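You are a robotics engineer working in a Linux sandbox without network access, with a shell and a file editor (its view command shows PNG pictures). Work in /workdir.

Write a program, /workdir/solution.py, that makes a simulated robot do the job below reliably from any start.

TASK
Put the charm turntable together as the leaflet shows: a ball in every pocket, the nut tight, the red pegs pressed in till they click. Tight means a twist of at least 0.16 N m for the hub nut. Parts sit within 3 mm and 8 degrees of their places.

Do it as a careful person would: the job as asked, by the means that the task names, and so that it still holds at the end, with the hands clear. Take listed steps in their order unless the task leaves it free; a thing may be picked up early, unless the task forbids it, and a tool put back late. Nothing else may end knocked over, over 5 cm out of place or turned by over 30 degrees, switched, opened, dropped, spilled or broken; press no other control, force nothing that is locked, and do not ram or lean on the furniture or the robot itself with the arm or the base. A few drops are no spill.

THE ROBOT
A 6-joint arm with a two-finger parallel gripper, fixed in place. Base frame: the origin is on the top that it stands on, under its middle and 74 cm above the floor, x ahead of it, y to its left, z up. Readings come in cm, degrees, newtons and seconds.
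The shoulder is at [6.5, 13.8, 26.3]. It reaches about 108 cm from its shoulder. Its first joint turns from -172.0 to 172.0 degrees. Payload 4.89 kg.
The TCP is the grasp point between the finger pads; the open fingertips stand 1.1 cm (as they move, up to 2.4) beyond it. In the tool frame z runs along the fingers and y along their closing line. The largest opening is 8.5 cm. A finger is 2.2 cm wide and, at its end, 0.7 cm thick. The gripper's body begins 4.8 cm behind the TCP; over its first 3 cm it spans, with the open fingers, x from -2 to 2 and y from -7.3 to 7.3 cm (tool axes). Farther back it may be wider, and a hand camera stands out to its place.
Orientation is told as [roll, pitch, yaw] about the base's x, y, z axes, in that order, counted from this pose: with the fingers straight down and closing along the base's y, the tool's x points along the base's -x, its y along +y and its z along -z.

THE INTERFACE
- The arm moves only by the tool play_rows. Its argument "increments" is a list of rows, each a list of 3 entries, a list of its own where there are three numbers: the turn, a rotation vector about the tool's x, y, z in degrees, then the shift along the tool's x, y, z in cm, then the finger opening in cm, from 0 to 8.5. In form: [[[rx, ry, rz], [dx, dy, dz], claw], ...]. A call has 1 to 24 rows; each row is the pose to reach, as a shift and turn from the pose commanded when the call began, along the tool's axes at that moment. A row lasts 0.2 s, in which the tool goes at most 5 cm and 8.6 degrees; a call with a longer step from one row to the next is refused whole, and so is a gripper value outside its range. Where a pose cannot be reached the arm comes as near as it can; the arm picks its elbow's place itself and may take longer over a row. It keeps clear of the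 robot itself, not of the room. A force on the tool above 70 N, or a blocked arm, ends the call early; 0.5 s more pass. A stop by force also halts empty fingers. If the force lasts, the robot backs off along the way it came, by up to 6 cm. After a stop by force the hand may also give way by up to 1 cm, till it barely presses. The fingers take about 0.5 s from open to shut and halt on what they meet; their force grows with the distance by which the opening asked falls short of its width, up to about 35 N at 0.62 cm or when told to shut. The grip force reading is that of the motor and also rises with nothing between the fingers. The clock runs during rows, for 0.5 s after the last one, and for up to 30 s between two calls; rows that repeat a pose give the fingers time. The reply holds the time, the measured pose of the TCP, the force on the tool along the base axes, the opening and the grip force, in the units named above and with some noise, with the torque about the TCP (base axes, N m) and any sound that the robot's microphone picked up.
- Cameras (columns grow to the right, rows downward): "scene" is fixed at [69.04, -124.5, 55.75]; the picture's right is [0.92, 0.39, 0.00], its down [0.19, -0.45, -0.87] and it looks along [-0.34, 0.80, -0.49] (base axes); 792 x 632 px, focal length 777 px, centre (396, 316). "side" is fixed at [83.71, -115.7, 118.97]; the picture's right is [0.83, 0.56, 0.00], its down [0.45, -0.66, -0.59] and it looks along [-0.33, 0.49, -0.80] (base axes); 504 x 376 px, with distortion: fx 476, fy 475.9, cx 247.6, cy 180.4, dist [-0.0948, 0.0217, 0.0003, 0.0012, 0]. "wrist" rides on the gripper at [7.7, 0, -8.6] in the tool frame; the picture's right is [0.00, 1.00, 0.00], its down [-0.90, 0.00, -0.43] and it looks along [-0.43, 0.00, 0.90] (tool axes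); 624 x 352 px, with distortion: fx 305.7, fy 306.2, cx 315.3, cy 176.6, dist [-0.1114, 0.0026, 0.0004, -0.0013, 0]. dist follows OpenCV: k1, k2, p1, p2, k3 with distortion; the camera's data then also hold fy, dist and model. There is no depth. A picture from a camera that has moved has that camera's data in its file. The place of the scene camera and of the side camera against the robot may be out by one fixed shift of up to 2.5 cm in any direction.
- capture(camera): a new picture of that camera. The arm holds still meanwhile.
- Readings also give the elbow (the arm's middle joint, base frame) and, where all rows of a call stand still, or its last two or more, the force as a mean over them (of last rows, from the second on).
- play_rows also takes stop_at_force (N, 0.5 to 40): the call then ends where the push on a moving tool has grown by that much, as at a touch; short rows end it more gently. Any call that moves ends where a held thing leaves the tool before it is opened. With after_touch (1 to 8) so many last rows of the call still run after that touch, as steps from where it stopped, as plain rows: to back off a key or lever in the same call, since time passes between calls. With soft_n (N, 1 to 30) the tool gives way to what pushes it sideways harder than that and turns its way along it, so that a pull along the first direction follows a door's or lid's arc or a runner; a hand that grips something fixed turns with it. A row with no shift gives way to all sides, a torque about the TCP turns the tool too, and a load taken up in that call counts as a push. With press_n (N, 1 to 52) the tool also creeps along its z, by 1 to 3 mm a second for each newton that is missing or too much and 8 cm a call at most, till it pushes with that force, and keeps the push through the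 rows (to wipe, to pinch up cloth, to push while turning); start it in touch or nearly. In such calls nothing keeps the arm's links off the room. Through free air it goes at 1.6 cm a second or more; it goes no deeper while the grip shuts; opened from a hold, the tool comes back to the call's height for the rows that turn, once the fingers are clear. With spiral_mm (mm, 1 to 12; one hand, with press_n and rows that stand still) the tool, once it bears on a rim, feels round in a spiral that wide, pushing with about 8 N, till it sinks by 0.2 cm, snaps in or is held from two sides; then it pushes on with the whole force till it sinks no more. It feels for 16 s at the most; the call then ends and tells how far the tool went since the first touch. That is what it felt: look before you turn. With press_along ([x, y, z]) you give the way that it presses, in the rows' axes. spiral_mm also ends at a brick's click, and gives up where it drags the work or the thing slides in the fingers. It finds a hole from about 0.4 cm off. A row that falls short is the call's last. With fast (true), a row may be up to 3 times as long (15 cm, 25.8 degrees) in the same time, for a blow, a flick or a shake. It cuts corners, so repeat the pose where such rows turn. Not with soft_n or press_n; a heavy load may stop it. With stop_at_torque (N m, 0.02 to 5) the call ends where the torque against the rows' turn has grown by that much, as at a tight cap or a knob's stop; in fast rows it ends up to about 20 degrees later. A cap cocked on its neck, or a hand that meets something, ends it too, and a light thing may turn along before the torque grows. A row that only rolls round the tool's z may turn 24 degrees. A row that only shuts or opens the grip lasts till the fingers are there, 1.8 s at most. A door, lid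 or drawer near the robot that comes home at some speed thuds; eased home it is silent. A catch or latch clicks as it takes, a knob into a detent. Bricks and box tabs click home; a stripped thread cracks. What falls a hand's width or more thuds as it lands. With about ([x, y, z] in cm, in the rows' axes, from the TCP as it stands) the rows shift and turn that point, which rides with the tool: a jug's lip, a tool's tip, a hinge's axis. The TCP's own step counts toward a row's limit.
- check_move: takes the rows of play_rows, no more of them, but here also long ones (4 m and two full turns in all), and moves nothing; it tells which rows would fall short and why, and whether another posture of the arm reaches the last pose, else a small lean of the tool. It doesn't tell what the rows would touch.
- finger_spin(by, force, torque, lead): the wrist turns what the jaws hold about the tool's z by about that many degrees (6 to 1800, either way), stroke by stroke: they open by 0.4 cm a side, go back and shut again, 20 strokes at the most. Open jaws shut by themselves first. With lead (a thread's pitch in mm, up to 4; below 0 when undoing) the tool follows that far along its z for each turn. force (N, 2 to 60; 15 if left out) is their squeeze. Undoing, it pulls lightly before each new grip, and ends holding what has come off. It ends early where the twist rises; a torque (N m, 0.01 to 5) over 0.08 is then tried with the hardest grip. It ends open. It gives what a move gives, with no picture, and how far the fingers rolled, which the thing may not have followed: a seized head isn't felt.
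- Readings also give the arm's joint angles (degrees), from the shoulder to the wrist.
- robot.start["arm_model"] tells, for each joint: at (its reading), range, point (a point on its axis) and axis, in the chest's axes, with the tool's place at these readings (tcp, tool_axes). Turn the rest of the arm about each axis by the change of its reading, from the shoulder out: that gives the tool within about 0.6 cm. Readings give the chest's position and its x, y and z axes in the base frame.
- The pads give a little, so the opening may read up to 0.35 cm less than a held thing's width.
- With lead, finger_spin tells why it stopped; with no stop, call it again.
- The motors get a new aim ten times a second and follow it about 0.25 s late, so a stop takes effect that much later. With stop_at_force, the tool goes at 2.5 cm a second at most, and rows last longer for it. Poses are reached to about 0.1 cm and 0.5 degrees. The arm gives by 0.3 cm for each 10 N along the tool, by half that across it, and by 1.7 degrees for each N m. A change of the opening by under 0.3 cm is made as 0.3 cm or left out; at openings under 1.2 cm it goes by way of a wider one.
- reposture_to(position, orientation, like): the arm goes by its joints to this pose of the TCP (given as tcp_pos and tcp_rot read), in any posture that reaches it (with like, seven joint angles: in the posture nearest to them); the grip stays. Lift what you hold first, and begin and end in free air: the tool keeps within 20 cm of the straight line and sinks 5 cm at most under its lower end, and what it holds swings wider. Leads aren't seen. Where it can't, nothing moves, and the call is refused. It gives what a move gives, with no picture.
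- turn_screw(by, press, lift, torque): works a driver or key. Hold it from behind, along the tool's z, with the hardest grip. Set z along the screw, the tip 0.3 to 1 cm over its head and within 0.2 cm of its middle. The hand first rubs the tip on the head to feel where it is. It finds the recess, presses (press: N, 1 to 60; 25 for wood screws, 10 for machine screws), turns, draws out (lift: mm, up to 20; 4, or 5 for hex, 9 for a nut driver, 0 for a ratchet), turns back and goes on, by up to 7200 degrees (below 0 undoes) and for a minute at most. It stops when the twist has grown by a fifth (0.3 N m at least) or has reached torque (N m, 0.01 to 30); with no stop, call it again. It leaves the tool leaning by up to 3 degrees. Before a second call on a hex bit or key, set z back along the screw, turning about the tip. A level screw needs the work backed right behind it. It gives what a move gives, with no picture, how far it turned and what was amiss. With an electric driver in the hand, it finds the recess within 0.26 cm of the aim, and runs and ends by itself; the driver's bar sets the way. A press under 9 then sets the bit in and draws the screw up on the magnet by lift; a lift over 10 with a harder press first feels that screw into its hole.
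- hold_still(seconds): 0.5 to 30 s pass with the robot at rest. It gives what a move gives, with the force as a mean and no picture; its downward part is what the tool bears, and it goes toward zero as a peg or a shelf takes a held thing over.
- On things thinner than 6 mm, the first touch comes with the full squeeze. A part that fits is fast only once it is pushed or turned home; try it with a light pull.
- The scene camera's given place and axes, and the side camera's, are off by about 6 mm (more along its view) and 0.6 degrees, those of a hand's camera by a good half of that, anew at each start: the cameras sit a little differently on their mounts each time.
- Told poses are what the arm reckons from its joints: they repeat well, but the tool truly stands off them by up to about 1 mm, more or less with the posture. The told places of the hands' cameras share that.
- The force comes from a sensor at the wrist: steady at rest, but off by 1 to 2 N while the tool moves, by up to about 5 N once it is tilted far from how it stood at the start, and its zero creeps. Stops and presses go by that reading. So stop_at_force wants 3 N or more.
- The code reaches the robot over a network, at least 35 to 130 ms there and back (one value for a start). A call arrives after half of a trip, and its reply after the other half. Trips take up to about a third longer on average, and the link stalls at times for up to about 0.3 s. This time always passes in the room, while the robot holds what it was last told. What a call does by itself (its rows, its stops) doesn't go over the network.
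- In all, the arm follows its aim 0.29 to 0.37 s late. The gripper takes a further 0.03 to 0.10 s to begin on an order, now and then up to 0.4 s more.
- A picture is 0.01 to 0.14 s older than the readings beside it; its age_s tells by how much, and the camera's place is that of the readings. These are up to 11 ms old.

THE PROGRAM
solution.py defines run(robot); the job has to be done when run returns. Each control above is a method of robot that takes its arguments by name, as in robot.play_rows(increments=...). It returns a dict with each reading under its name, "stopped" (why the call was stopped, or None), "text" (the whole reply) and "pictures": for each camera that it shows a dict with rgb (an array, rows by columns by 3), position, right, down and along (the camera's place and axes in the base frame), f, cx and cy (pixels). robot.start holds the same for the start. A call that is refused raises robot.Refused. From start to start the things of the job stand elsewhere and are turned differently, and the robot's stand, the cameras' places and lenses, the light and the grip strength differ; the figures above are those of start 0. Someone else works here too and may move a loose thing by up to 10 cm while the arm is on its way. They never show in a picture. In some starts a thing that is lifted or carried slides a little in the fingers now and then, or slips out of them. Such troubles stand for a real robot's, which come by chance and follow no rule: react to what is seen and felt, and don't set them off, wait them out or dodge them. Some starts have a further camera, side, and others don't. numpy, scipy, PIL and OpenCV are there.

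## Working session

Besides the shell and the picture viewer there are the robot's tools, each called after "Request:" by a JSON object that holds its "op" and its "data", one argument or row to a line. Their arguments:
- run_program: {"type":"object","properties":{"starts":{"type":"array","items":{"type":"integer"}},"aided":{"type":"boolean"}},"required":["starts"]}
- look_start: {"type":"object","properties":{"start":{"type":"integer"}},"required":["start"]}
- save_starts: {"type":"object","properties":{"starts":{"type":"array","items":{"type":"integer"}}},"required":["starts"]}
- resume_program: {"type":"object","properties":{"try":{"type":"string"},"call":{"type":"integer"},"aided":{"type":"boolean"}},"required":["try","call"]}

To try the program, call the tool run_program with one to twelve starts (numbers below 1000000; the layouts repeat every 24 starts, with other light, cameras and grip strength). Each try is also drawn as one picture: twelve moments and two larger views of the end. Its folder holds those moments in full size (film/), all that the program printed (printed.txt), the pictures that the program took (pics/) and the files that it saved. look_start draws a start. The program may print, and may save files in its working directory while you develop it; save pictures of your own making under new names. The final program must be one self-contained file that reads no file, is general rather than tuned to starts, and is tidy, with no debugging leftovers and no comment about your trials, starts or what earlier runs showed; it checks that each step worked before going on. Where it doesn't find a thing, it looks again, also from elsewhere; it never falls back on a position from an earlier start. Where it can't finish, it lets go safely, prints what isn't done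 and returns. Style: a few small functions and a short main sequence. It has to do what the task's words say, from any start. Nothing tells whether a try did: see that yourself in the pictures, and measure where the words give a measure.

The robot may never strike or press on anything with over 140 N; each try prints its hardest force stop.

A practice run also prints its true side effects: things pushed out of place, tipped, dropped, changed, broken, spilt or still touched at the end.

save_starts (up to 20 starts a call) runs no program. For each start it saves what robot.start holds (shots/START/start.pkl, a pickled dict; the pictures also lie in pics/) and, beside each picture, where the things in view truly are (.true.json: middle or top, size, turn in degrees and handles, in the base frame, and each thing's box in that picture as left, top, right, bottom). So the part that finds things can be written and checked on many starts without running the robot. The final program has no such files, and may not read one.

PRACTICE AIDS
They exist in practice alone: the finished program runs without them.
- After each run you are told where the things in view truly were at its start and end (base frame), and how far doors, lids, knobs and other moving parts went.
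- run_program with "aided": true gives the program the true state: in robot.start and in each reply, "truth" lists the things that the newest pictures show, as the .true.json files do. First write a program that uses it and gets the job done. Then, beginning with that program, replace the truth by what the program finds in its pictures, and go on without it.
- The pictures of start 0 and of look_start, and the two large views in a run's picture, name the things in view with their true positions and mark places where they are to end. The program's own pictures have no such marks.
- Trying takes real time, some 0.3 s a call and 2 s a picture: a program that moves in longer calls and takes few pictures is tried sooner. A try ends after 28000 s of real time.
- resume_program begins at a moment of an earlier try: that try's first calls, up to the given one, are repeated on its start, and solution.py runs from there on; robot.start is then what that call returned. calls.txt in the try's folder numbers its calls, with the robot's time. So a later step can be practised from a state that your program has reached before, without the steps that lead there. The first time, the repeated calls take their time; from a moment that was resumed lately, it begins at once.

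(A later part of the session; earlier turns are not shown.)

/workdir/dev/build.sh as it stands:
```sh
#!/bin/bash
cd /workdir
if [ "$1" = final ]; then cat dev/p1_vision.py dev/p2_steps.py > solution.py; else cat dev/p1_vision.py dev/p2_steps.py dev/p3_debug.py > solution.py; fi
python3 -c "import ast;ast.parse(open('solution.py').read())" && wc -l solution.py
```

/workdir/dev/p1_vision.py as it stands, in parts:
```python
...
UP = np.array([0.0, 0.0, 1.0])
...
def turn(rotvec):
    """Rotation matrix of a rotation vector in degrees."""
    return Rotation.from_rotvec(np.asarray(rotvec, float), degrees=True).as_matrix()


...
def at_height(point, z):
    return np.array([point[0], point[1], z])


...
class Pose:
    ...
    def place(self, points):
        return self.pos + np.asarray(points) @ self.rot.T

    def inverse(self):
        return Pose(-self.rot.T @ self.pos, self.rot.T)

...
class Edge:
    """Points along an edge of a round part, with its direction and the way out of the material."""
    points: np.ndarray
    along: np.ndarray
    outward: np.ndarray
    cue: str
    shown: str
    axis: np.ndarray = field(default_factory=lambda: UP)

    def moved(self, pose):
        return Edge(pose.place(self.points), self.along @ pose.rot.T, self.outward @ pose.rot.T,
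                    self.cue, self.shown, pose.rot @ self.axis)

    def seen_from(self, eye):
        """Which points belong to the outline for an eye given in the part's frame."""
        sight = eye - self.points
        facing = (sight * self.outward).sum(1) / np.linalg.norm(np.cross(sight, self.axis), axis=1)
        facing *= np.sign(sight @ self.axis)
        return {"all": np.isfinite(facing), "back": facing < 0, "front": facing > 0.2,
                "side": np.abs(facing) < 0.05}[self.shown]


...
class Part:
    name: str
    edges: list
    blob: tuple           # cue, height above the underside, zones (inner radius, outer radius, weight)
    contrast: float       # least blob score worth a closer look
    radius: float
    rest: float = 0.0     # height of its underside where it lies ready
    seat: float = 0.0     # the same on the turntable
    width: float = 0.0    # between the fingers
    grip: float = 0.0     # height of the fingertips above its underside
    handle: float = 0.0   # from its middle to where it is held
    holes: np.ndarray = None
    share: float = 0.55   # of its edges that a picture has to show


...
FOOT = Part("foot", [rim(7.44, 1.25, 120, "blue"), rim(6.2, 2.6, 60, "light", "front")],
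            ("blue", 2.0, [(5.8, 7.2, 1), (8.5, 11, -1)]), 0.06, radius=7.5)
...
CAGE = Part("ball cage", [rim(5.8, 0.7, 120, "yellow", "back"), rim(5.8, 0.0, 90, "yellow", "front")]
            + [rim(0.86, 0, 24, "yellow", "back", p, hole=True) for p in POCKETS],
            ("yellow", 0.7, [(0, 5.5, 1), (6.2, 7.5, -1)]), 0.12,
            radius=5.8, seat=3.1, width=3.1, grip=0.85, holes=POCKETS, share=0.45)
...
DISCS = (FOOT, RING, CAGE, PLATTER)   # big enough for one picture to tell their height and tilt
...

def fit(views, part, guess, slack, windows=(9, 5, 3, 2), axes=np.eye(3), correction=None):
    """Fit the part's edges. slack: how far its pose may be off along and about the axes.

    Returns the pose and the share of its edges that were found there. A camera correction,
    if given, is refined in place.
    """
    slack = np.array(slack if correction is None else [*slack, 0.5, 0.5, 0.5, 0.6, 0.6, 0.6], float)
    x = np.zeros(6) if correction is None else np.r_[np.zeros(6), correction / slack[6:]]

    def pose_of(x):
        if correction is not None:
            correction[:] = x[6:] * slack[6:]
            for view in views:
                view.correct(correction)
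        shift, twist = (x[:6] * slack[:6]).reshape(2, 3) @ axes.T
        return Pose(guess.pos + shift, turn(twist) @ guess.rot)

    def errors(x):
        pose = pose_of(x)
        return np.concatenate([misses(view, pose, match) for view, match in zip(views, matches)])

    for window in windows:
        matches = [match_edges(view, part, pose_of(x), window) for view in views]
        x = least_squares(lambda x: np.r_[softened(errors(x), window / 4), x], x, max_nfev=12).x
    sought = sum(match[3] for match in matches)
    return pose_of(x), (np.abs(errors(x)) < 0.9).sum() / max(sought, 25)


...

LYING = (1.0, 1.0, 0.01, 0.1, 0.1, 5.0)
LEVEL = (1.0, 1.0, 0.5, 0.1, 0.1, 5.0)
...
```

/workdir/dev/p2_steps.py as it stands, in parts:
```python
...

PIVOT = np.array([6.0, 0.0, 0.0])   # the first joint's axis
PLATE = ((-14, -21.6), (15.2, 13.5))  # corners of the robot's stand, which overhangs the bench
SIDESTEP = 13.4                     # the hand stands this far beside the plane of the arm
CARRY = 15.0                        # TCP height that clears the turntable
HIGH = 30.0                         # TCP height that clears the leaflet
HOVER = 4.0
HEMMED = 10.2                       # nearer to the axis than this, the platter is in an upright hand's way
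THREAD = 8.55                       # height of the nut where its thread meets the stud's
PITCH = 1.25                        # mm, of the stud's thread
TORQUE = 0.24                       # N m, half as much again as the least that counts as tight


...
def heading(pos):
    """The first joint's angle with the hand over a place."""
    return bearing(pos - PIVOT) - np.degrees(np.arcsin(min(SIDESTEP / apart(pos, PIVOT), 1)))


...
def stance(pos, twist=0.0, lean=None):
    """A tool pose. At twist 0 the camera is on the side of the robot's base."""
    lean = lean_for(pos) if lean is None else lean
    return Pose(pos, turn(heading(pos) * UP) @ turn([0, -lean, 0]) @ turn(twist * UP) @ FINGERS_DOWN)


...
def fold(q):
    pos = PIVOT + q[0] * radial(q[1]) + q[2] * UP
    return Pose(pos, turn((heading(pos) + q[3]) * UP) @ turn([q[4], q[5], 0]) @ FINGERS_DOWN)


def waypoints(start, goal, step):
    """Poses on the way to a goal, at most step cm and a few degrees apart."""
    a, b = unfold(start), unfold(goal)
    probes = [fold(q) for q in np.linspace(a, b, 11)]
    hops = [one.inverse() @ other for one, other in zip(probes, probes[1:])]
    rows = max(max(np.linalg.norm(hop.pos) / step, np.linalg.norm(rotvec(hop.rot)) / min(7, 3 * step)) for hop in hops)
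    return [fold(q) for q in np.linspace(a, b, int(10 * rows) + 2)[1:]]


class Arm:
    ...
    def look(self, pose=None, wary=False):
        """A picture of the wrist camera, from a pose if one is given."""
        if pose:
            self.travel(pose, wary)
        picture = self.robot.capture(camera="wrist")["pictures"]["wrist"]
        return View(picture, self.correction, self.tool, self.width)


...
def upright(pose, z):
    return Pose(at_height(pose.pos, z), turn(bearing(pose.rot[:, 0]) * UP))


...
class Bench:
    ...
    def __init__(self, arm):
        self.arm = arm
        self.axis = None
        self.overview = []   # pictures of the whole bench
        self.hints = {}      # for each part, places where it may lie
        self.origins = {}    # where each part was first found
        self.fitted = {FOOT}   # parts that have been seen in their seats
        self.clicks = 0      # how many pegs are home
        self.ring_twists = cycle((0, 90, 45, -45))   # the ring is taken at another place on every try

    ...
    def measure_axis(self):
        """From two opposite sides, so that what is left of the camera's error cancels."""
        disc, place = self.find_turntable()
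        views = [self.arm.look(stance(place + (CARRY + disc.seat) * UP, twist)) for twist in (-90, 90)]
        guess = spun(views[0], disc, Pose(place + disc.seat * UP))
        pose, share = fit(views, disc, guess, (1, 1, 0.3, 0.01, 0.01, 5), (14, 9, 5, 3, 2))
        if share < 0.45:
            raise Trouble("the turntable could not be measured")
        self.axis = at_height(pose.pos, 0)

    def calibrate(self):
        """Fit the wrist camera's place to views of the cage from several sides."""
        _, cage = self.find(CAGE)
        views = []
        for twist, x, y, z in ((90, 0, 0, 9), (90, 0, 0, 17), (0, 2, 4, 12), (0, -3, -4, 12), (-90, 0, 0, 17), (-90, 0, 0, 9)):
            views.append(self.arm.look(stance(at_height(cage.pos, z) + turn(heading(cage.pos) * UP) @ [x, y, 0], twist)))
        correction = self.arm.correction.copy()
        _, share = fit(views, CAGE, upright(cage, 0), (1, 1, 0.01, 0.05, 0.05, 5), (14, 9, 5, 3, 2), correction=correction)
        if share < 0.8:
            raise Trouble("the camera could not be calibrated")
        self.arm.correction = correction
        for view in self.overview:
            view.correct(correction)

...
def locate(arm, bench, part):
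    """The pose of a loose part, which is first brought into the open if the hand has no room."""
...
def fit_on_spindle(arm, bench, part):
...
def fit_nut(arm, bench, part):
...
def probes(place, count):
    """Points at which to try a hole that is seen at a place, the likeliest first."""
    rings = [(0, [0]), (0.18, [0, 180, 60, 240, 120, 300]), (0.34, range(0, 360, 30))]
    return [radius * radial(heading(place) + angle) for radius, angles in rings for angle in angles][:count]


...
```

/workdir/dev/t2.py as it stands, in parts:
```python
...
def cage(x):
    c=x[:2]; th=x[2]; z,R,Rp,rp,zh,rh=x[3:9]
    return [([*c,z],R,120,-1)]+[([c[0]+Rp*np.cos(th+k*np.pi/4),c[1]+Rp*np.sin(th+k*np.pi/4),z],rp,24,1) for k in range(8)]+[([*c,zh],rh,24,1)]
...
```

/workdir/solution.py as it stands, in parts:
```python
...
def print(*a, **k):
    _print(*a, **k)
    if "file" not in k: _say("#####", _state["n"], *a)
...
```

```bash
cd /workdir && cat -n dev/p2_steps.py | sed -n 420,800p; cat dev/p3_debug.py; cat dev/sum.sh
```

```text
   420	    start = goal.shifted(way * max(min(arm.tool.pos[2], CARRY) - goal.pos[2], 3 if way[2] > 0.999 else 6))
   421	    arm.opening = opening
   422	    arm.travel(start)
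   423	    arm.move(goal, 0.5, stop_at_force=5)
   424	    there = arm.tool.pos[2] < goal.pos[2] + 0.3
   425	    if not there:
   426	        arm.move(start, 1.0)
   427	    return there
   428	
   429	
   430	def grasp(arm, part, pose, goal):
   431	    """Close the fingers on a part, with the tool at the goal."""
   432	    if not reach(arm, goal, part.width + 1.3, pose.rot[:, 2] if part in DISCS else UP):
   433	        raise Trouble(f"the fingers did not get down to the {part.name}")
   434	    arm.grip(max(part.width - 1.0, 0))
   435	    if abs(arm.width - part.width) > min(0.4, part.width / 2):
   436	        arm.grip(arm.width + 1.3)
   437	        raise Trouble(f"the fingers did not close on the {part.name}")
   438	    arm.load, arm.hold = part, arm.tool.inverse() @ pose
   439	    arm.hold.pos[1] = np.sign(arm.hold.pos[1]) * part.handle
   440	    arm.trail = [arm.tool, arm.tool.raised(2)]
   441	    if (shift := way_out(part, pose.pos)).any():
   442	        arm.trail[1:] = [arm.tool.raised(3.5), arm.tool.raised(3.5).shifted(shift)]
   443	
   444	
   445	def lift(arm):
   446	    for waypoint in arm.trail[1:]:
   447	        arm.move(waypoint, 0.5)
   448	
   449	
   450	def holds(bench, part, pose):
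   451	    """Ways to get at a stray part: tool pose, opening and the direction to come from."""
   452	    distance, outward = apart(pose.pos, bench.axis), bearing(pose.pos - bench.axis)
   453	    if distance < 13.5 and pose.pos[2] < 3:
   454	        lean, shift = 15 * (distance < HEMMED), max(8.65 - distance, 0)
   455	        tries = [(outward + angle, shift + more) for angle, more in ((0, 0), (0, 0.5), (20, 0.3), (-20, 0.3))]
   456	    else:
   457	        lean, along = 0, bearing(pose.rot[:, 0])
   458	        tries = [(along + angle, shift) for shift in (0, 0.6, -0.6) for angle in (0, 90, 45, 135)]
   459	    slant = turn(lean * np.cross(UP, radial(outward)))
   460	    for direction, shift in tries:
   461	        twist = wrapped(direction + 180 - heading(pose.pos))
   462	        twist = twist if lean and abs(twist) < 150 else (twist + 90) % 180 - 90
   463	        goal = bench.grasp_pose(part, Pose(pose.pos + shift * radial(direction)), twist)
   464	        tips = goal.place(fingertip_reach(part.width) * UP)
   465	        endways = (part is FALLEN) * (pose.rot[:, 0] @ goal.rot[:, 1])
   466	        shifted = tips + slant @ (goal.pos - tips) + 0.7 * endways * goal.rot[:, 1] + lean / 60 * UP
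   467	        yield Pose(shifted, slant @ goal.rot), part.width + 1.3 + 3 * abs(endways), slant @ UP
   468	
   469	
   470	def lay_out(arm, bench, part, pose):
   471	    """Pick a stray part up in any way that there is room for, and lay it down in the open."""
   472	    way = next((way for goal, opening, way in holds(bench, part, pose) if reach(arm, goal, opening, way)), None)
   473	    if way is None:
   474	        raise Trouble(f"there is no room for the fingers round the {part.name}")
   475	    arm.grip(0)
   476	    arm.hold, arm.trail = arm.tool.inverse() @ pose, [arm.tool, arm.tool.shifted(6 * way)]
   477	    lift(arm)
   478	    arm.load = part
   479	    spot = bench.clearing()
   480	    goal = unfold(spot @ arm.hold.inverse())
   481	    goal[3] = np.clip(goal[3], -150, 150)
   482	    arm.travel(fold(goal).raised(1.5))
   483	    arm.lower(1.8)
   484	    arm.let_go()
   485	    bench.hints[part] = [spot.pos]
   486	
   487	
   488	def draw_out(arm, bench, part, pose):
   489	    """Take a disc by its hub, with the hand slanting away from the robot's stand, and draw it into the open."""
   490	    spot, away = forecourt(pose.pos)
   491	    slants = [turn(away * UP) @ turn([0, lean, 0]) @ FINGERS_DOWN for lean in (35, 45, 55)]
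   492	    goal = next(filter(arm.reaches, (gripping(part, pose, rot) for rot in slants)), None)
   493	    if goal is None or not reach(arm, goal, part.width + 1.3, -goal.rot[:, 2]):
   494	        raise Trouble(f"the {part.name} is out of reach")
   495	    arm.grip(part.width - 1.0)
   496	    arm.move(arm.tool.shifted(at_height(spot - pose.pos, 0.1)), 0.4, stop_at_force=15)
   497	    arm.let_go()
   498	    bench.hints[part] = [spot]
   499	
   500	
   501	def locate(arm, bench, part):
   502	    """The pose of a loose part, which is first brought into the open if the hand has no room."""
   503	    for _ in range(4):
   504	        _, pose = bench.find(part)
   505	        if bench.is_tucked(part, pose.pos):
   506	            draw_out(arm, bench, part, pose)
   507	        elif part in (WASHER, NUT) and pose.pos[2] < 3 and apart(pose.pos, bench.axis) < HEMMED:
   508	            lay_out(arm, bench, part, pose)
   509	        else:
   510	            return pose
   511	    raise Trouble(f"the {part.name} does not come into the open")
   512	
   513	
   514	def take(arm, bench, part, pose, twist=None):
   515	    grasp(arm, part, pose, bench.grasp_pose(part, pose, twist))
   516	    lift(arm)
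   517	
   518	
   519	def put_back(arm):
   520	    """Set the part in the fingers down where it was taken from."""
   521	    arm.travel(arm.trail[-1])
   522	    arm.move(arm.trail[1], 0.5)
   523	    arm.lower(arm.tool.pos[2] - arm.trail[0].pos[2], 6)
   524	    arm.let_go()
   525	
   526	
   527	def measure_hold(arm):
   528	    """See how the part sits in the fingers now, for it may have slid. Returns the picture."""
   529	    view, part = arm.look(), arm.load
   530	    slack = (0.3, 0.1, 0.3, 3, 4, 3) if part in DISCS else (0.2, 0.01, 0.01, 0.01, 0.01, 0.01)
   531	    pads = Pose(1.5 * UP)
   532	    for pitch in (0, 6, -6, 12, -12):
   533	        guess = arm.tool @ Pose(pads.pos, turn([0, pitch, 0])) @ pads.inverse() @ arm.hold
   534	        pose, share = fit([view], part, guess, slack, (14, 9, 5, 3, 2) if part in DISCS else (9, 5, 3, 2), axes=arm.tool.rot)
   535	        if share > (0.7 if part is PEG else 0.55) and (part in DISCS or apart(pose.pos, guess.pos) < 0.3):
   536	            arm.hold = arm.tool.inverse() @ pose
   537	            return view
   538	    raise Trouble(f"the {part.name} has slid in the fingers")
   539	
   540	
   541	def presenting(hold, place, twist):
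   542	    """The tool pose that holds a part upright at a place."""
   543	    rot = stance(place, twist, 0).rot
   544	    rot = swing_to(rot @ hold.rot[:, 2], UP) @ rot
   545	    return Pose(place - rot @ hold.pos, rot)
   546	
   547	
   548	def bring(arm, place, twist=0.0):
   549	    """Carry the part to a place and line it up there."""
   550	    arm.travel(presenting(arm.hold, place, twist))
   551	    measure_hold(arm)
   552	    arm.settle(presenting(arm.hold, place, twist))
   553	
   554	
   555	def slide_on(arm, seat):
   556	    """Lower the part along the spindle until it rests at a height."""
   557	    for _ in range(3):
   558	        borne = arm.lower(arm.load_height - seat + 0.6)
   559	        if not borne:
   560	            break
   561	        if arm.load_height < seat + 0.25:
   562	            return
   563	        arm.feel_in(8, 3)
   564	    raise Trouble(f"the {arm.load.name} does not go on the spindle")
   565	
   566	
   567	def tangential(place, axis):
   568	    """The twist nearest to 0 at which the fingers close roughly along the circle about the axis."""
   569	    twist = (bearing(place - axis) - heading(place) + 90) % 180 - 90
   570	    return twist - np.clip(twist, -25, 25)
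   571	
   572	
   573	# ---------------------------------------------------------------- the steps
   574	# Each one looks first and returns True if its work is done. Else it does a piece of that work.
   575	
   576	def get_ready(arm, bench, part):
   577	    if not arm.correction.any():
   578	        _, bench.axis = bench.find_turntable()
   579	        bench.calibrate()
   580	    bench.measure_axis()
   581	    return True
   582	
   583	
   584	def push_ring(arm, bench, ring):
   585	    """Push the ring from outside until it drops over the foot's boss."""
   586	    outward = radial(bearing(ring.pos - bench.axis))
   587	    twist = (bearing(outward) - heading(bench.axis)) % 180 - 90
   588	    start = stance(at_height(ring.pos, 2.75 + fingertip_reach(0)) + 7.0 * outward, twist)
   589	    arm.opening = 0.0
   590	    arm.travel(start.raised(2))
   591	    arm.move(start, 0.3, stop_at_force=4)
   592	    arm.move(Pose(at_height(bench.axis, start.pos[2]) + 6.2 * outward, start.rot), 0.15, stop_at_force=6)
   593	    arm.move(arm.tool.shifted(0.5 * outward))
   594	
   595	
   596	def fit_ring(arm, bench, part):
   597	    """The ring is held by its wall, so it is laid down off centre, with room for the inner finger."""
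   598	    ring = bench.inspect(RING)[1] or locate(arm, bench, RING)
   599	    if bench.seated(RING, ring):
   600	        return True
   601	    if apart(ring.pos, bench.axis) < 2.5:
   602	        push_ring(arm, bench, ring)
   603	        return False
   604	    take(arm, bench, RING, ring, next(bench.ring_twists))
   605	    aside = presenting(arm.hold, bench.axis, 0).pos - bench.axis
   606	    bring(arm, bench.axis + 1.4 * radial(bearing(aside)) + 10.3 * UP)
   607	    if not arm.lower(arm.load_height - 2.2) or arm.load_height > 3.6:
   608	        raise Trouble("the race ring does not come to lie on the foot")
   609	    arm.let_go(0.6)
   610	    return False
   611	
   612	
   613	def fit_on_spindle(arm, bench, part):
   614	    if bench.seated(part, bench.inspect(part)[1]) or bench.seated(part, pose := locate(arm, bench, part)):
   615	        return True
   616	    take(arm, bench, part, pose)
   617	    bring(arm, bench.axis + 10.3 * UP)
   618	    slide_on(arm, part.seat)
   619	    arm.let_go()
   620	    return False
   621	
   622	
   623	def fit_ball(arm, bench, part):
   624	    pockets, _ = bench.holes(CAGE)
   625	    if not pockets:
   626	        return True
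   627	    take(arm, bench, *bench.find(BALL))
   628	    pocket = bench.hole_near(CAGE, pockets[0])
   629	    arm.travel(presenting(arm.hold, at_height(pocket, 4.6), tangential(pocket, bench.axis)))
   630	    if not arm.lower(1.9, 3) or arm.load_height > 3.8:
   631	        raise Trouble("the ball does not go into its pocket")
   632	    arm.let_go(0.7)
   633	    return False
   634	
   635	
   636	def start_nut(arm, bench):
   637	    """Carry the nut to the stud and turn it into the thread."""
   638	    lift(arm)
   639	    bring(arm, bench.axis + 10.0 * UP, 70)
   640	    slide_on(arm, THREAD)
   641	    start = arm.tool
   642	    arm.play([start @ Pose(np.zeros(3), turn(7.0 * k * UP)) for k in range(1, 22)], press_n=5)
   643	
   644	
   645	def fit_nut(arm, bench, part):
   646	    pose = locate(arm, bench, NUT)
   647	    grasp(arm, NUT, pose, bench.grasp_pose(NUT, pose))
   648	    if apart(pose.pos, bench.axis) > 0.5:
   649	        start_nut(arm, bench)
   650	    tight = any(arm.screw(1800) for _ in range(4))
   651	    if tight and arm.load_height > NUT.seat + 0.25:
   652	        arm.screw(-720)
   653	        arm.grip(NUT.width + 1.3)
   654	        tight = False
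   655	    arm.rise(CARRY, 2.0)
   656	    if not tight or not bench.seated(NUT, bench.inspect(NUT)[1]):
   657	        raise Slipped("the hub nut is not tight on the washer")
   658	    return True
   659	
   660	
   661	def probes(place, count):
   662	    """Points at which to try a hole that is seen at a place, the likeliest first."""
   663	    rings = [(0, [0]), (0.18, [0, 180, 60, 240, 120, 300]), (0.34, range(0, 360, 30))]
   664	    return [radius * radial(heading(place) + angle) for radius, angles in rings for angle in angles][:count]
   665	
   666	
   667	def stand_up(arm, bench, pose):
   668	    """Lay a fallen peg out in the open. From there, take it slantwise by its pin and stand it in its block."""
   669	    spot = bench.clearing()
   670	    if apart(pose.pos, spot.pos) > 3 or pose.rot[:, 0] @ spot.rot[:, 0] < 0.9:
   671	        return lay_out(arm, bench, FALLEN, pose)
   672	    bench.hints[HOLE] = [at_height(bench.origins[PEG], HOLE.rest)]
   673	    _, hole = bench.find(HOLE)
   674	    _, pose = bench.find(FALLEN)
   675	    slant = turn([0, 50, 0]) @ FINGERS_DOWN
   676	    grasp(arm, PEG, pose @ TOPPLED, pose @ Pose([2.15, 0, 0.1] + slant @ [1.1, 0, -fingertip_reach(0)], slant))
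   677	    lift(arm)
   678	    arm.travel(presenting(arm.hold, hole.pos + UP, 0))
   679	    measure_hold(arm)
   680	    for offset in probes(hole.pos, 19):
   681	        arm.move(presenting(arm.hold, hole.pos + offset + 0.4 * UP, 0), 0.5)
   682	        if arm.lower(1.4, 3, 0.1) and arm.load_height < HOLE.rest - 0.35:
   683	            arm.let_go()
   684	            bench.hints[FALLEN] = []
   685	            bench.hints[PEG].append(at_height(hole.pos, PEG.rest))
   686	            return
   687	    raise Trouble("the fallen peg does not go into its block")
   688	
   689	
   690	def press_home(arm):
   691	    """Push the peg down till it clicks, or is felt to stand on the socket's rim. Tells whether it clicked."""
   692	    arm.lower(1.2, 4, 0.1)
   693	    heights = []
   694	    while "snap" not in arm.reply["text"] and len(heights) < 12:
   695	        arm.move(arm.tool.raised(-0.3), 0.1)
   696	        heights.append(arm.tool.pos[2])
   697	        if arm.reply["contact_force"][2] > (18 if heights[0] - heights[-1] < 0.1 and len(heights) > 1 else 48):
   698	            break
   699	    clicked = "snap" in arm.reply["text"]
   700	    arm.move(arm.tool.raised(0.04 * arm.reply["contact_force"][2]), 0.2)
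   701	    return clicked
   702	
   703	
   704	def plug_in(arm, bench, socket):
   705	    """Press the peg into a socket, which is measured in the same picture as the peg."""
   706	    twist = tangential(socket, bench.axis)
   707	    arm.move(Pose(bench.axis + 14 * radial(bearing(arm.tool.pos - bench.axis)) + CARRY * UP, arm.tool.rot), 2.5)
   708	    for offset in probes(socket, 7):
   709	        arm.travel(presenting(arm.hold, socket + 1.7 * UP, twist))
   710	        seen = sightings(measure_hold(arm), SOCKET, socket, 2.5)
   711	        socket = seen[0].pos if seen else bench.hole_near(PLATTER, socket)
   712	        arm.travel(presenting(arm.hold, socket + offset + 0.4 * UP, twist))
   713	        arm.settle(presenting(arm.hold, socket + offset + 0.4 * UP, twist))
   714	        if press_home(arm):
   715	            bench.clicks += 1
   716	            return arm.let_go()
   717	    raise Trouble("the peg did not click")
   718	
   719	
   720	def press_again(arm, bench, sockets):
   721	    """A peg has come into a socket without a click, so press them all."""
   722	    for socket in sockets:
   723	        pose = Pose(at_height(socket, 5.3))
   724	        grasp(arm, PEG, pose, bench.grasp_pose(PEG, pose, tangential(socket, bench.axis)))
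   725	        press_home(arm)
   726	        arm.let_go()
   727	    bench.clicks = len(sockets)
   728	
   729	
   730	def fit_peg(arm, bench, part):
   731	    if bench.hints.get(FALLEN) and (pose := bench.follow_hints(FALLEN)):
   732	        stand_up(arm, bench, pose)
   733	        return False
   734	    empty, filled = bench.holes(PLATTER)
   735	    if len(filled) > bench.clicks:
   736	        press_again(arm, bench, filled)
   737	    elif not empty:
   738	        return True
   739	    elif (found := bench.find(PEG, FALLEN))[0] is PEG:
   740	        take(arm, bench, *found)
   741	        plug_in(arm, bench, empty[0])
   742	    return False
   743	
   744	
   745	STEPS = [(get_ready, FOOT, 1), (fit_ring, RING, 3), (fit_on_spindle, CAGE, 1), (fit_ball, BALL, 8),
   746	         (fit_on_spindle, PLATTER, 1), (fit_on_spindle, WASHER, 1), (fit_nut, NUT, 1), (fit_peg, PEG, 16)]
   747	
   748	
   749	def recover(arm, bench, part, trouble):
   750	    """Free the hand, note where a lost part is likely to lie, and see whether the turntable has moved."""
   751	    if isinstance(trouble, Slipped):
   752	        lost = FALLEN if part is PEG else part
   753	        bench.hints.setdefault(lost, []).insert(0, at_height(arm.tool.pos, 0))
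   754	    if arm.load:
   755	        put_back(arm)
   756	    arm.rise(CARRY, 2.0)
   757	    if part is not FOOT:
   758	        with suppress(Trouble):   # a dropped part may hide it
   759	            bench.measure_axis()
   760	
   761	
   762	def complete(arm, bench, step, part, rounds):
   763	    """Repeat a step until it is seen to be done. Tells whether it is."""
   764	    pending = None
   765	    for _ in range(rounds + 9):
   766	        try:
   767	            if pending:
   768	                recover(arm, bench, part, pending)
   769	            pending = None
   770	            if step(arm, bench, part):
   771	                return True
   772	        except (Trouble, arm.robot.Refused) as trouble:
   773	            print(f"{part.name}: {trouble}")
   774	            pending = trouble
   775	            if isinstance(trouble, Missing):
   776	                break
   777	    return False
   778	
   779	
   780	def stand_clear(arm):
   781	    try:
   782	        if arm.load:
   783	            put_back(arm)
   784	        arm.rise(HIGH)
   785	    except (Trouble, arm.robot.Refused) as trouble:
   786	        print(f"standing clear: {trouble}")
   787	
   788	
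   789	def run(robot):
   790	    arm = Arm(robot)
   791	    bench = Bench(arm)
   792	    for k, (step, part, rounds) in enumerate(STEPS):
   793	        if not complete(arm, bench, step, part, rounds):
   794	            print("Not done:", ", ".join(part.name for _, part, _ in STEPS[max(k, 1):]))
   795	            break
   796	    stand_clear(arm)


# ================================================================ development logger (not part of the final program)
import pickle as _pickle, sys as _sys, traceback as _tb
_run, _fit, _LOG, _T = run, fit, [], open("trace.txt", "w")
_NAMES = {'foot': 'turntable foot', 'ball': 'steel ball', 'platter': 'turntable platter', 'washer': 'brass washer', 'peg': 'charm peg', 'fallen peg': 'charm peg'}
_state = {"n": 0, "truth": [], "known": {}}
def _say(*a):
    print(*a, file=_T, flush=True)
def _where():
    return ">".join(f.name for f in _tb.extract_stack()[:-2] if f.name not in ("run", "complete", "call", "play", "<module>", "fit", "<lambda>", "<listcomp>", "<genexpr>") and "solution" in f.filename)
class _Spy:
    def __init__(s, robot):
        s._r = robot
    def __getattr__(s, name):
        thing = getattr(s._r, name)
        if name in ("start", "Refused"):
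            return thing
        def call(**kw):
            r = thing(**kw); _state["n"] += 1
            opts = {k: v for k, v in kw.items() if k not in ("increments", "press_along")}
            if name == "capture":
                _state["truth"] = r.get("truth") or []
                _LOG.append((f'{_state["n"]} {_where()}', {**_state.get("last", {}), **r}))
                _say(_state["n"], "PIC", len(_LOG) - 1, _where())
            elif name != "check_move":
                _state["last"] = r
                extra = [l[:170] for l in r["text"].split("\n") if l.split(":")[0] not in ("time", "tcp_pos", "tcp_rot", "contact_force", "wrist_torque", "width", "grip_force", "joint angles", "elbow", "chest position", "chest axes", "mean force", "truth") and not l.startswith("joints allow") and l.strip()]
                _say(_state["n"], _where(), len(kw.get("increments", [])), opts or "", "t", r["time"], r["tcp_pos"], r["tcp_rot"], "F", r["contact_force"], "T", r["wrist_torque"], "w", r["width"], r["grip_force"], extra or "")
            return r
        return call
def fit(views, part, guess, slack, *a, **k):
    pose, share = _fit(views, part, guess, slack, *a, **k)
    if _sys._getframe(1).f_code.co_name not in ("sightings", "<genexpr>", "<listcomp>"):
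        near = sorted((t for t in _state["truth"] if t["name"] == _NAMES.get(part.name, part.name)), key=lambda t: apart(t["centre"], pose.pos))[:1]
        _say("     fit", _sys._getframe(1).f_code.co_name, part.name, pose.pos.round(2), f"tilt {pose.tilt:.1f} share {share:.2f} moved", (pose.pos - guess.pos).round(2),
             [("TRUE", t["centre"], t["foot_top_z"], t["tilt"]) for t in near], k["correction"].round(3) if k.get("correction") is not None else "")
    return pose, share
_print = print
def print(*a, **k):
    _print(*a, **k)
    if "file" not in k: _say("#####", _state["n"], *a)
def _spy_method(cls, name):
    inner = getattr(cls, name)
    def call(self, *a):
        r = inner(self, *a)
        part = next(x for x in a if isinstance(x, Part)); pose = r[1] if name == "inspect" else r
        if name == "holes":
            _say("     free", len(r[0]))
        elif pose is None:
            _say("    ", name, part.name, None)
        else:
            near = sorted((t for t in _state["truth"] if t["name"] == _NAMES.get(part.name, part.name)), key=lambda t: apart(t["centre"], pose.pos))[:1]
            _say("    ", name, part.name, pose.pos.round(2), f"tilt {pose.tilt:.1f}", [("TRUE", t["centre"], t["foot_top_z"], t["tilt"]) for t in near])
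        return r
    setattr(cls, name, call)
for _n in ("inspect", "measure", "holes"): _spy_method(Bench, _n)
def run(robot):
    np.set_printoptions(suppress=True)
    try:
        _run(_Spy(robot))
    finally:
        for _, d in _LOG:
            for p in d["pictures"].values():
                p["rgb"] = cv2.imencode(".png", p["rgb"])[1]
        _pickle.dump(_LOG, open("log.pkl", "wb"))
#!/bin/bash
# sum.sh RUN : troubles per start
for d in /workdir/runs/$(printf %03d $1)_start*; do echo "== $(basename $d) snaps $(grep -c 'heard: snap' $d/trace.txt) thuds $(grep -c 'heard: thud' $d/trace.txt) spirals $(grep -c spiral_mm $d/trace.txt) tight $(grep -c 'rose to the torque' $d/trace.txt) pegtries $(grep -c 'press_home>lower' $d/trace.txt) surveys $(( $(grep -c 'PIC.*survey' $d/trace.txt) / 8 ))"; grep "#####" $d/trace.txt | cut -c7-90; done
```

View /workdir/start0/pics/000_scene.png

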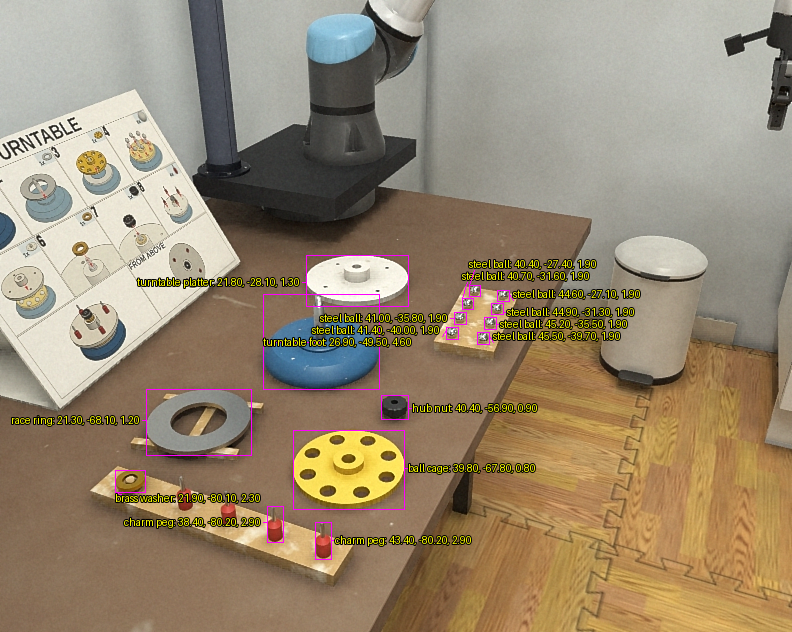

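```bash
cd /workdir && ls runs | tail -12 && cat dev/e_drop.py | head -80 && cat dev/mk_resume.py && cat dev/exp.sh && awk 'length>120{print FILENAME": "FNR": "length}' dev/p1_vision.py dev/p2_steps.py; python3 -m pyflakes solution.py 2>&1 | head
```

```text
041_start61
041_start63
041_start65
042_start59
043_start63
043_start73
043_start75
043_start77
043_start78
043_start81
043_start82
043_start83

def run(robot):
    arm = Arm(robot); bench = Bench(arm)
    rng = np.random.default_rng(int(abs(robot.start["pictures"]["wrist"]["rgb"].astype(int).sum())) % 9973)
    inner, todo = bring, {RING, CAGE, PLATTER, WASHER, NUT}
    def dropping(arm, place, twist=0.0):
        if arm.load not in todo: return inner(arm, place, twist)
        todo.discard(arm.load)
        arm.rise(CARRY, 2.5)
        goal = presenting(arm.hold, place, twist); away = arm.tool.pos - goal.pos; way = radial(bearing(away))
        d = rng.uniform(2, 13); print("DROP", arm.load.name, round(d, 1))
        arm.move(Pose(at_height(goal.pos + (d + 1) * way, CARRY), arm.tool.rot), 2.5); arm.opening = arm.width + 1.5
        arm.move(arm.tool.shifted(-1.5 * way), 1.0)
    globals()['bring'] = dropping
    for step, part, rounds in STEPS[:7]:
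        if not complete(arm, bench, step, part, rounds):
            print("Not done:", part.name); break
    stand_clear(arm)
"""mk_resume.py RUN START FIRST_STEP [extra code] : build a solution that goes on from a step with the earlier run's knowledge."""
exec(open('/workdir/dev/lg.py').read())
run_,s,k=int(sys.argv[1]),int(sys.argv[2]),int(sys.argv[3]); extra=sys.argv[4] if len(sys.argv)>4 else ''
L,c=load(run_,s); T=truth(s)
org={n:at_height(T[name][0],0).tolist() for n,name in (('CAGE','ball cage'),('RING','race ring'))}
open('/workdir/dev/e_resume.py','w').write(f'''

def run(robot):
    arm = Arm(robot); bench = Bench(arm)
    arm.correction = np.array({c.tolist()})
    bench.axis = np.array({at_height(T['turntable foot'][0],0).tolist()})
    bench.origins = {{CAGE: np.array({org['CAGE']}), RING: np.array({org['RING']})}}
    bench.fitted |= {{p for _, p, _ in STEPS[:{k}]}}
    {extra}
    for step, part, rounds in STEPS[{k}:{sys.argv[5] if len(sys.argv)>5 else ""}]:
        if not complete(arm, bench, step, part, rounds):
            print("Not done:", part.name); break
    stand_clear(arm)
''')
import os; os.system('/workdir/dev/exp.sh e_resume.py')
#!/bin/bash
# exp.sh FILE : build an experiment
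cd /workdir; cat dev/p1_vision.py dev/p2_steps.py dev/$1 dev/p3_debug.py > solution.py
python3 -c "import ast;ast.parse(open('solution.py').read())" && echo built
dev/p2_steps.py: 251: 127
dev/p2_steps.py: 252: 121
dev/p2_steps.py: 254: 123
dev/p2_steps.py: 534: 125
python3.13: No module named pyflakes
```

```bash
cd /workdir && python3 - <<'EOF'
import re
p1=open('dev/p1_vision.py').read(); p2=open('dev/p2_steps.py').read()
def sub(s,a,b):
    assert s.count(a)==1,(s.count(a),a)
    return s.replace(a,b)

p1=sub(p1,'''    cue: str
    shown: str
    axis''','''    cue: str              # the colour by which it stands out
    shown: str            # which stretch of it a camera sees
    axis''')
p1=sub(p1,'''    holes: np.ndarray = None
''','''    holes: np.ndarray = None   # their middles, in its top
''')
p1=sub(p1,'''LYING = (1.0''','''# How far a fit may shift a pose along x, y, z and turn it about them.
LYING = (1.0''')

p2=sub(p2,'''PIVOT = np.array([6.0, 0.0, 0.0])   # the first joint's axis
PLATE = ((-14, -21.6), (15.2, 13.5))  # corners of the robot's stand, which overhangs the bench
SIDESTEP = 13.4                     # the hand stands this far beside the plane of the arm
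CARRY = 15.0                        # TCP height that clears the turntable
HIGH = 30.0                         # TCP height that clears the leaflet
HOVER = 4.0
HEMMED = 10.2                       # nearer to the axis than this, the platter is in an upright hand's way
THREAD = 8.55                       # height of the nut where its thread meets the stud's
PITCH = 1.25                        # mm, of the stud's thread
TORQUE = 0.24                       # N m, half as much again as the least that counts as tight
''','''PIVOT = np.array([6.0, 0.0, 0.0])      # the first joint's axis
PLATE = ((-14, -21.6), (15.2, 13.5))   # corners of the robot's stand, which overhangs the bench
SIDESTEP = 13.4                        # the hand stands this far beside the plane of the arm
CARRY = 15.0                           # TCP height that clears the turntable
HIGH = 30.0                            # TCP height that clears the leaflet
HOVER = 4.0                            # above the grip, for the last look at a part
HEMMED = 10.2                          # nearer to the axis than this, the platter is in an upright hand's way
THREAD = 8.55                          # height of the nut where its thread meets the stud's
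PITCH = 1.25                           # mm, of the stud's thread
TORQUE = 0.24                          # N m, half as much again as the least that counts as tight
''')
p2=sub(p2,'''    probes = [fold(q) for q in np.linspace(a, b, 11)]
    hops = [one.inverse() @ other for one, other in zip(probes, probes[1:])]
''','''    tenths = [fold(q) for q in np.linspace(a, b, 11)]
    hops = [one.inverse() @ other for one, other in zip(tenths, tenths[1:])]
''')
p2=sub(p2,'''        self.overview = []   # pictures of the whole bench
        self.hints = {}      # for each part, places where it may lie
        self.origins = {}    # where each part was first found
        self.fitted = {FOOT}   # parts that have been seen in their seats
        self.clicks = 0      # how many pegs are home
''','''        self.overview = []     # pictures of the whole bench
        self.hints = {}        # for each part, places where it may lie
        self.origins = {}      # where each part was first found
        self.fitted = {FOOT}   # parts that have been seen in their seats
        self.clicks = 0        # how many pegs are home
''')
p2=sub(p2,'''        views = []
        for twist, x, y, z in ((90, 0, 0, 9), (90, 0, 0, 17), (0, 2, 4, 12), (0, -3, -4, 12), (-90, 0, 0, 17), (-90, 0, 0, 9)):
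            views.append(self.arm.look(stance(at_height(cage.pos, z) + turn(heading(cage.pos) * UP) @ [x, y, 0], twist)))
        correction = self.arm.correction.copy()
        _, share = fit(views, CAGE, upright(cage, 0), (1, 1, 0.01, 0.05, 0.05, 5), (14, 9, 5, 3, 2), correction=correction)
''','''        frame = Pose(at_height(cage.pos, 0), turn(heading(cage.pos) * UP))
        posts = [((0, 0, 9), 90), ((0, 0, 17), 90), ((2, 4, 12), 0), ((-3, -4, 12), 0),
                 ((0, 0, 17), -90), ((0, 0, 9), -90)]
        views = [self.arm.look(stance(frame.place(offset), twist)) for offset, twist in posts]
        correction = self.arm.correction.copy()
        _, share = fit(views, CAGE, upright(cage, 0), (1, 1, 0.01, 0.05, 0.05, 5), WIDE, correction=correction)
''')
p2=sub(p2,'''(1, 1, 0.3, 0.01, 0.01, 5), (14, 9, 5, 3, 2))''','''(1, 1, 0.3, 0.01, 0.01, 5), WIDE)''')
p2=sub(p2,'''(14, 9, 5, 3, 2) if part in DISCS else (9, 5, 3, 2), axes''','''WIDE if part in DISCS else NARROW, axes''')
p1=sub(p1,'''def fit(views, part, guess, slack, windows=(9, 5, 3, 2), axes''','''# How many pixels to either side of an edge a fit searches, round by round.
NARROW = (9, 5, 3, 2)
WIDE = (14, 9, 5, 3, 2)


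def fit(views, part, guess, slack, windows=NARROW, axes''')

p2=sub(p2,'''def locate(arm, bench, part):''','''def locate(arm, bench, part):''')
p2=sub(p2,'''def fit_on_spindle(arm, bench, part):
''','''def fit_on_spindle(arm, bench, part):
    """The cage, the platter and the washer slide down the spindle."""
''')
p2=sub(p2,'''def fit_nut(arm, bench, part):
''','''def fit_nut(arm, bench, part):
    """A nut that is tight above the washer has crossed its thread, and is undone for another try."""
''')
p2=sub(p2,'''STEPS = [(get_ready''','''# In the leaflet's order: the step, its part, and how many pieces of work it may come to.
STEPS = [(get_ready''')
open('dev/p1_vision.py','w').write(p1); open('dev/p2_steps.py','w').write(p2)
EOF
awk 'length>120{print FILENAME": "FNR": "length}' dev/p1_vision.py dev/p2_steps.py
dev/build.sh final
python3 - <<'EOF'
import ast,re
src=open('/workdir/solution.py').read(); t=ast.parse(src)
names=set()
for n in ast.walk(t):
    if isinstance(n,(ast.FunctionDef,ast.ClassDef)): names.add(n.name)
    if isinstance(n,ast.alias): names.add(n.asname or n.name)
for n in t.body:
    if isinstance(n,ast.Assign):
        for x in n.targets: names.add(x.id)
for n in sorted(names):
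    if len(re.findall(r'\b'+re.escape(n)+r'\b',src))<2: print('unused',n)
print(sorted(((n.end_lineno-n.lineno+1,n.name) for n in ast.walk(t) if isinstance(n,ast.FunctionDef)),reverse=True)[:8])
EOF
```

```text
1253 solution.py
unused __matmul__
unused run
[(27, 'match_edges'), (26, 'fit'), (25, 'blob_image'), (24, 'blobs'), (21, 'stand_up'), (18, 'sightings'), (18, 'holds'), (18, 'close_look')]
```

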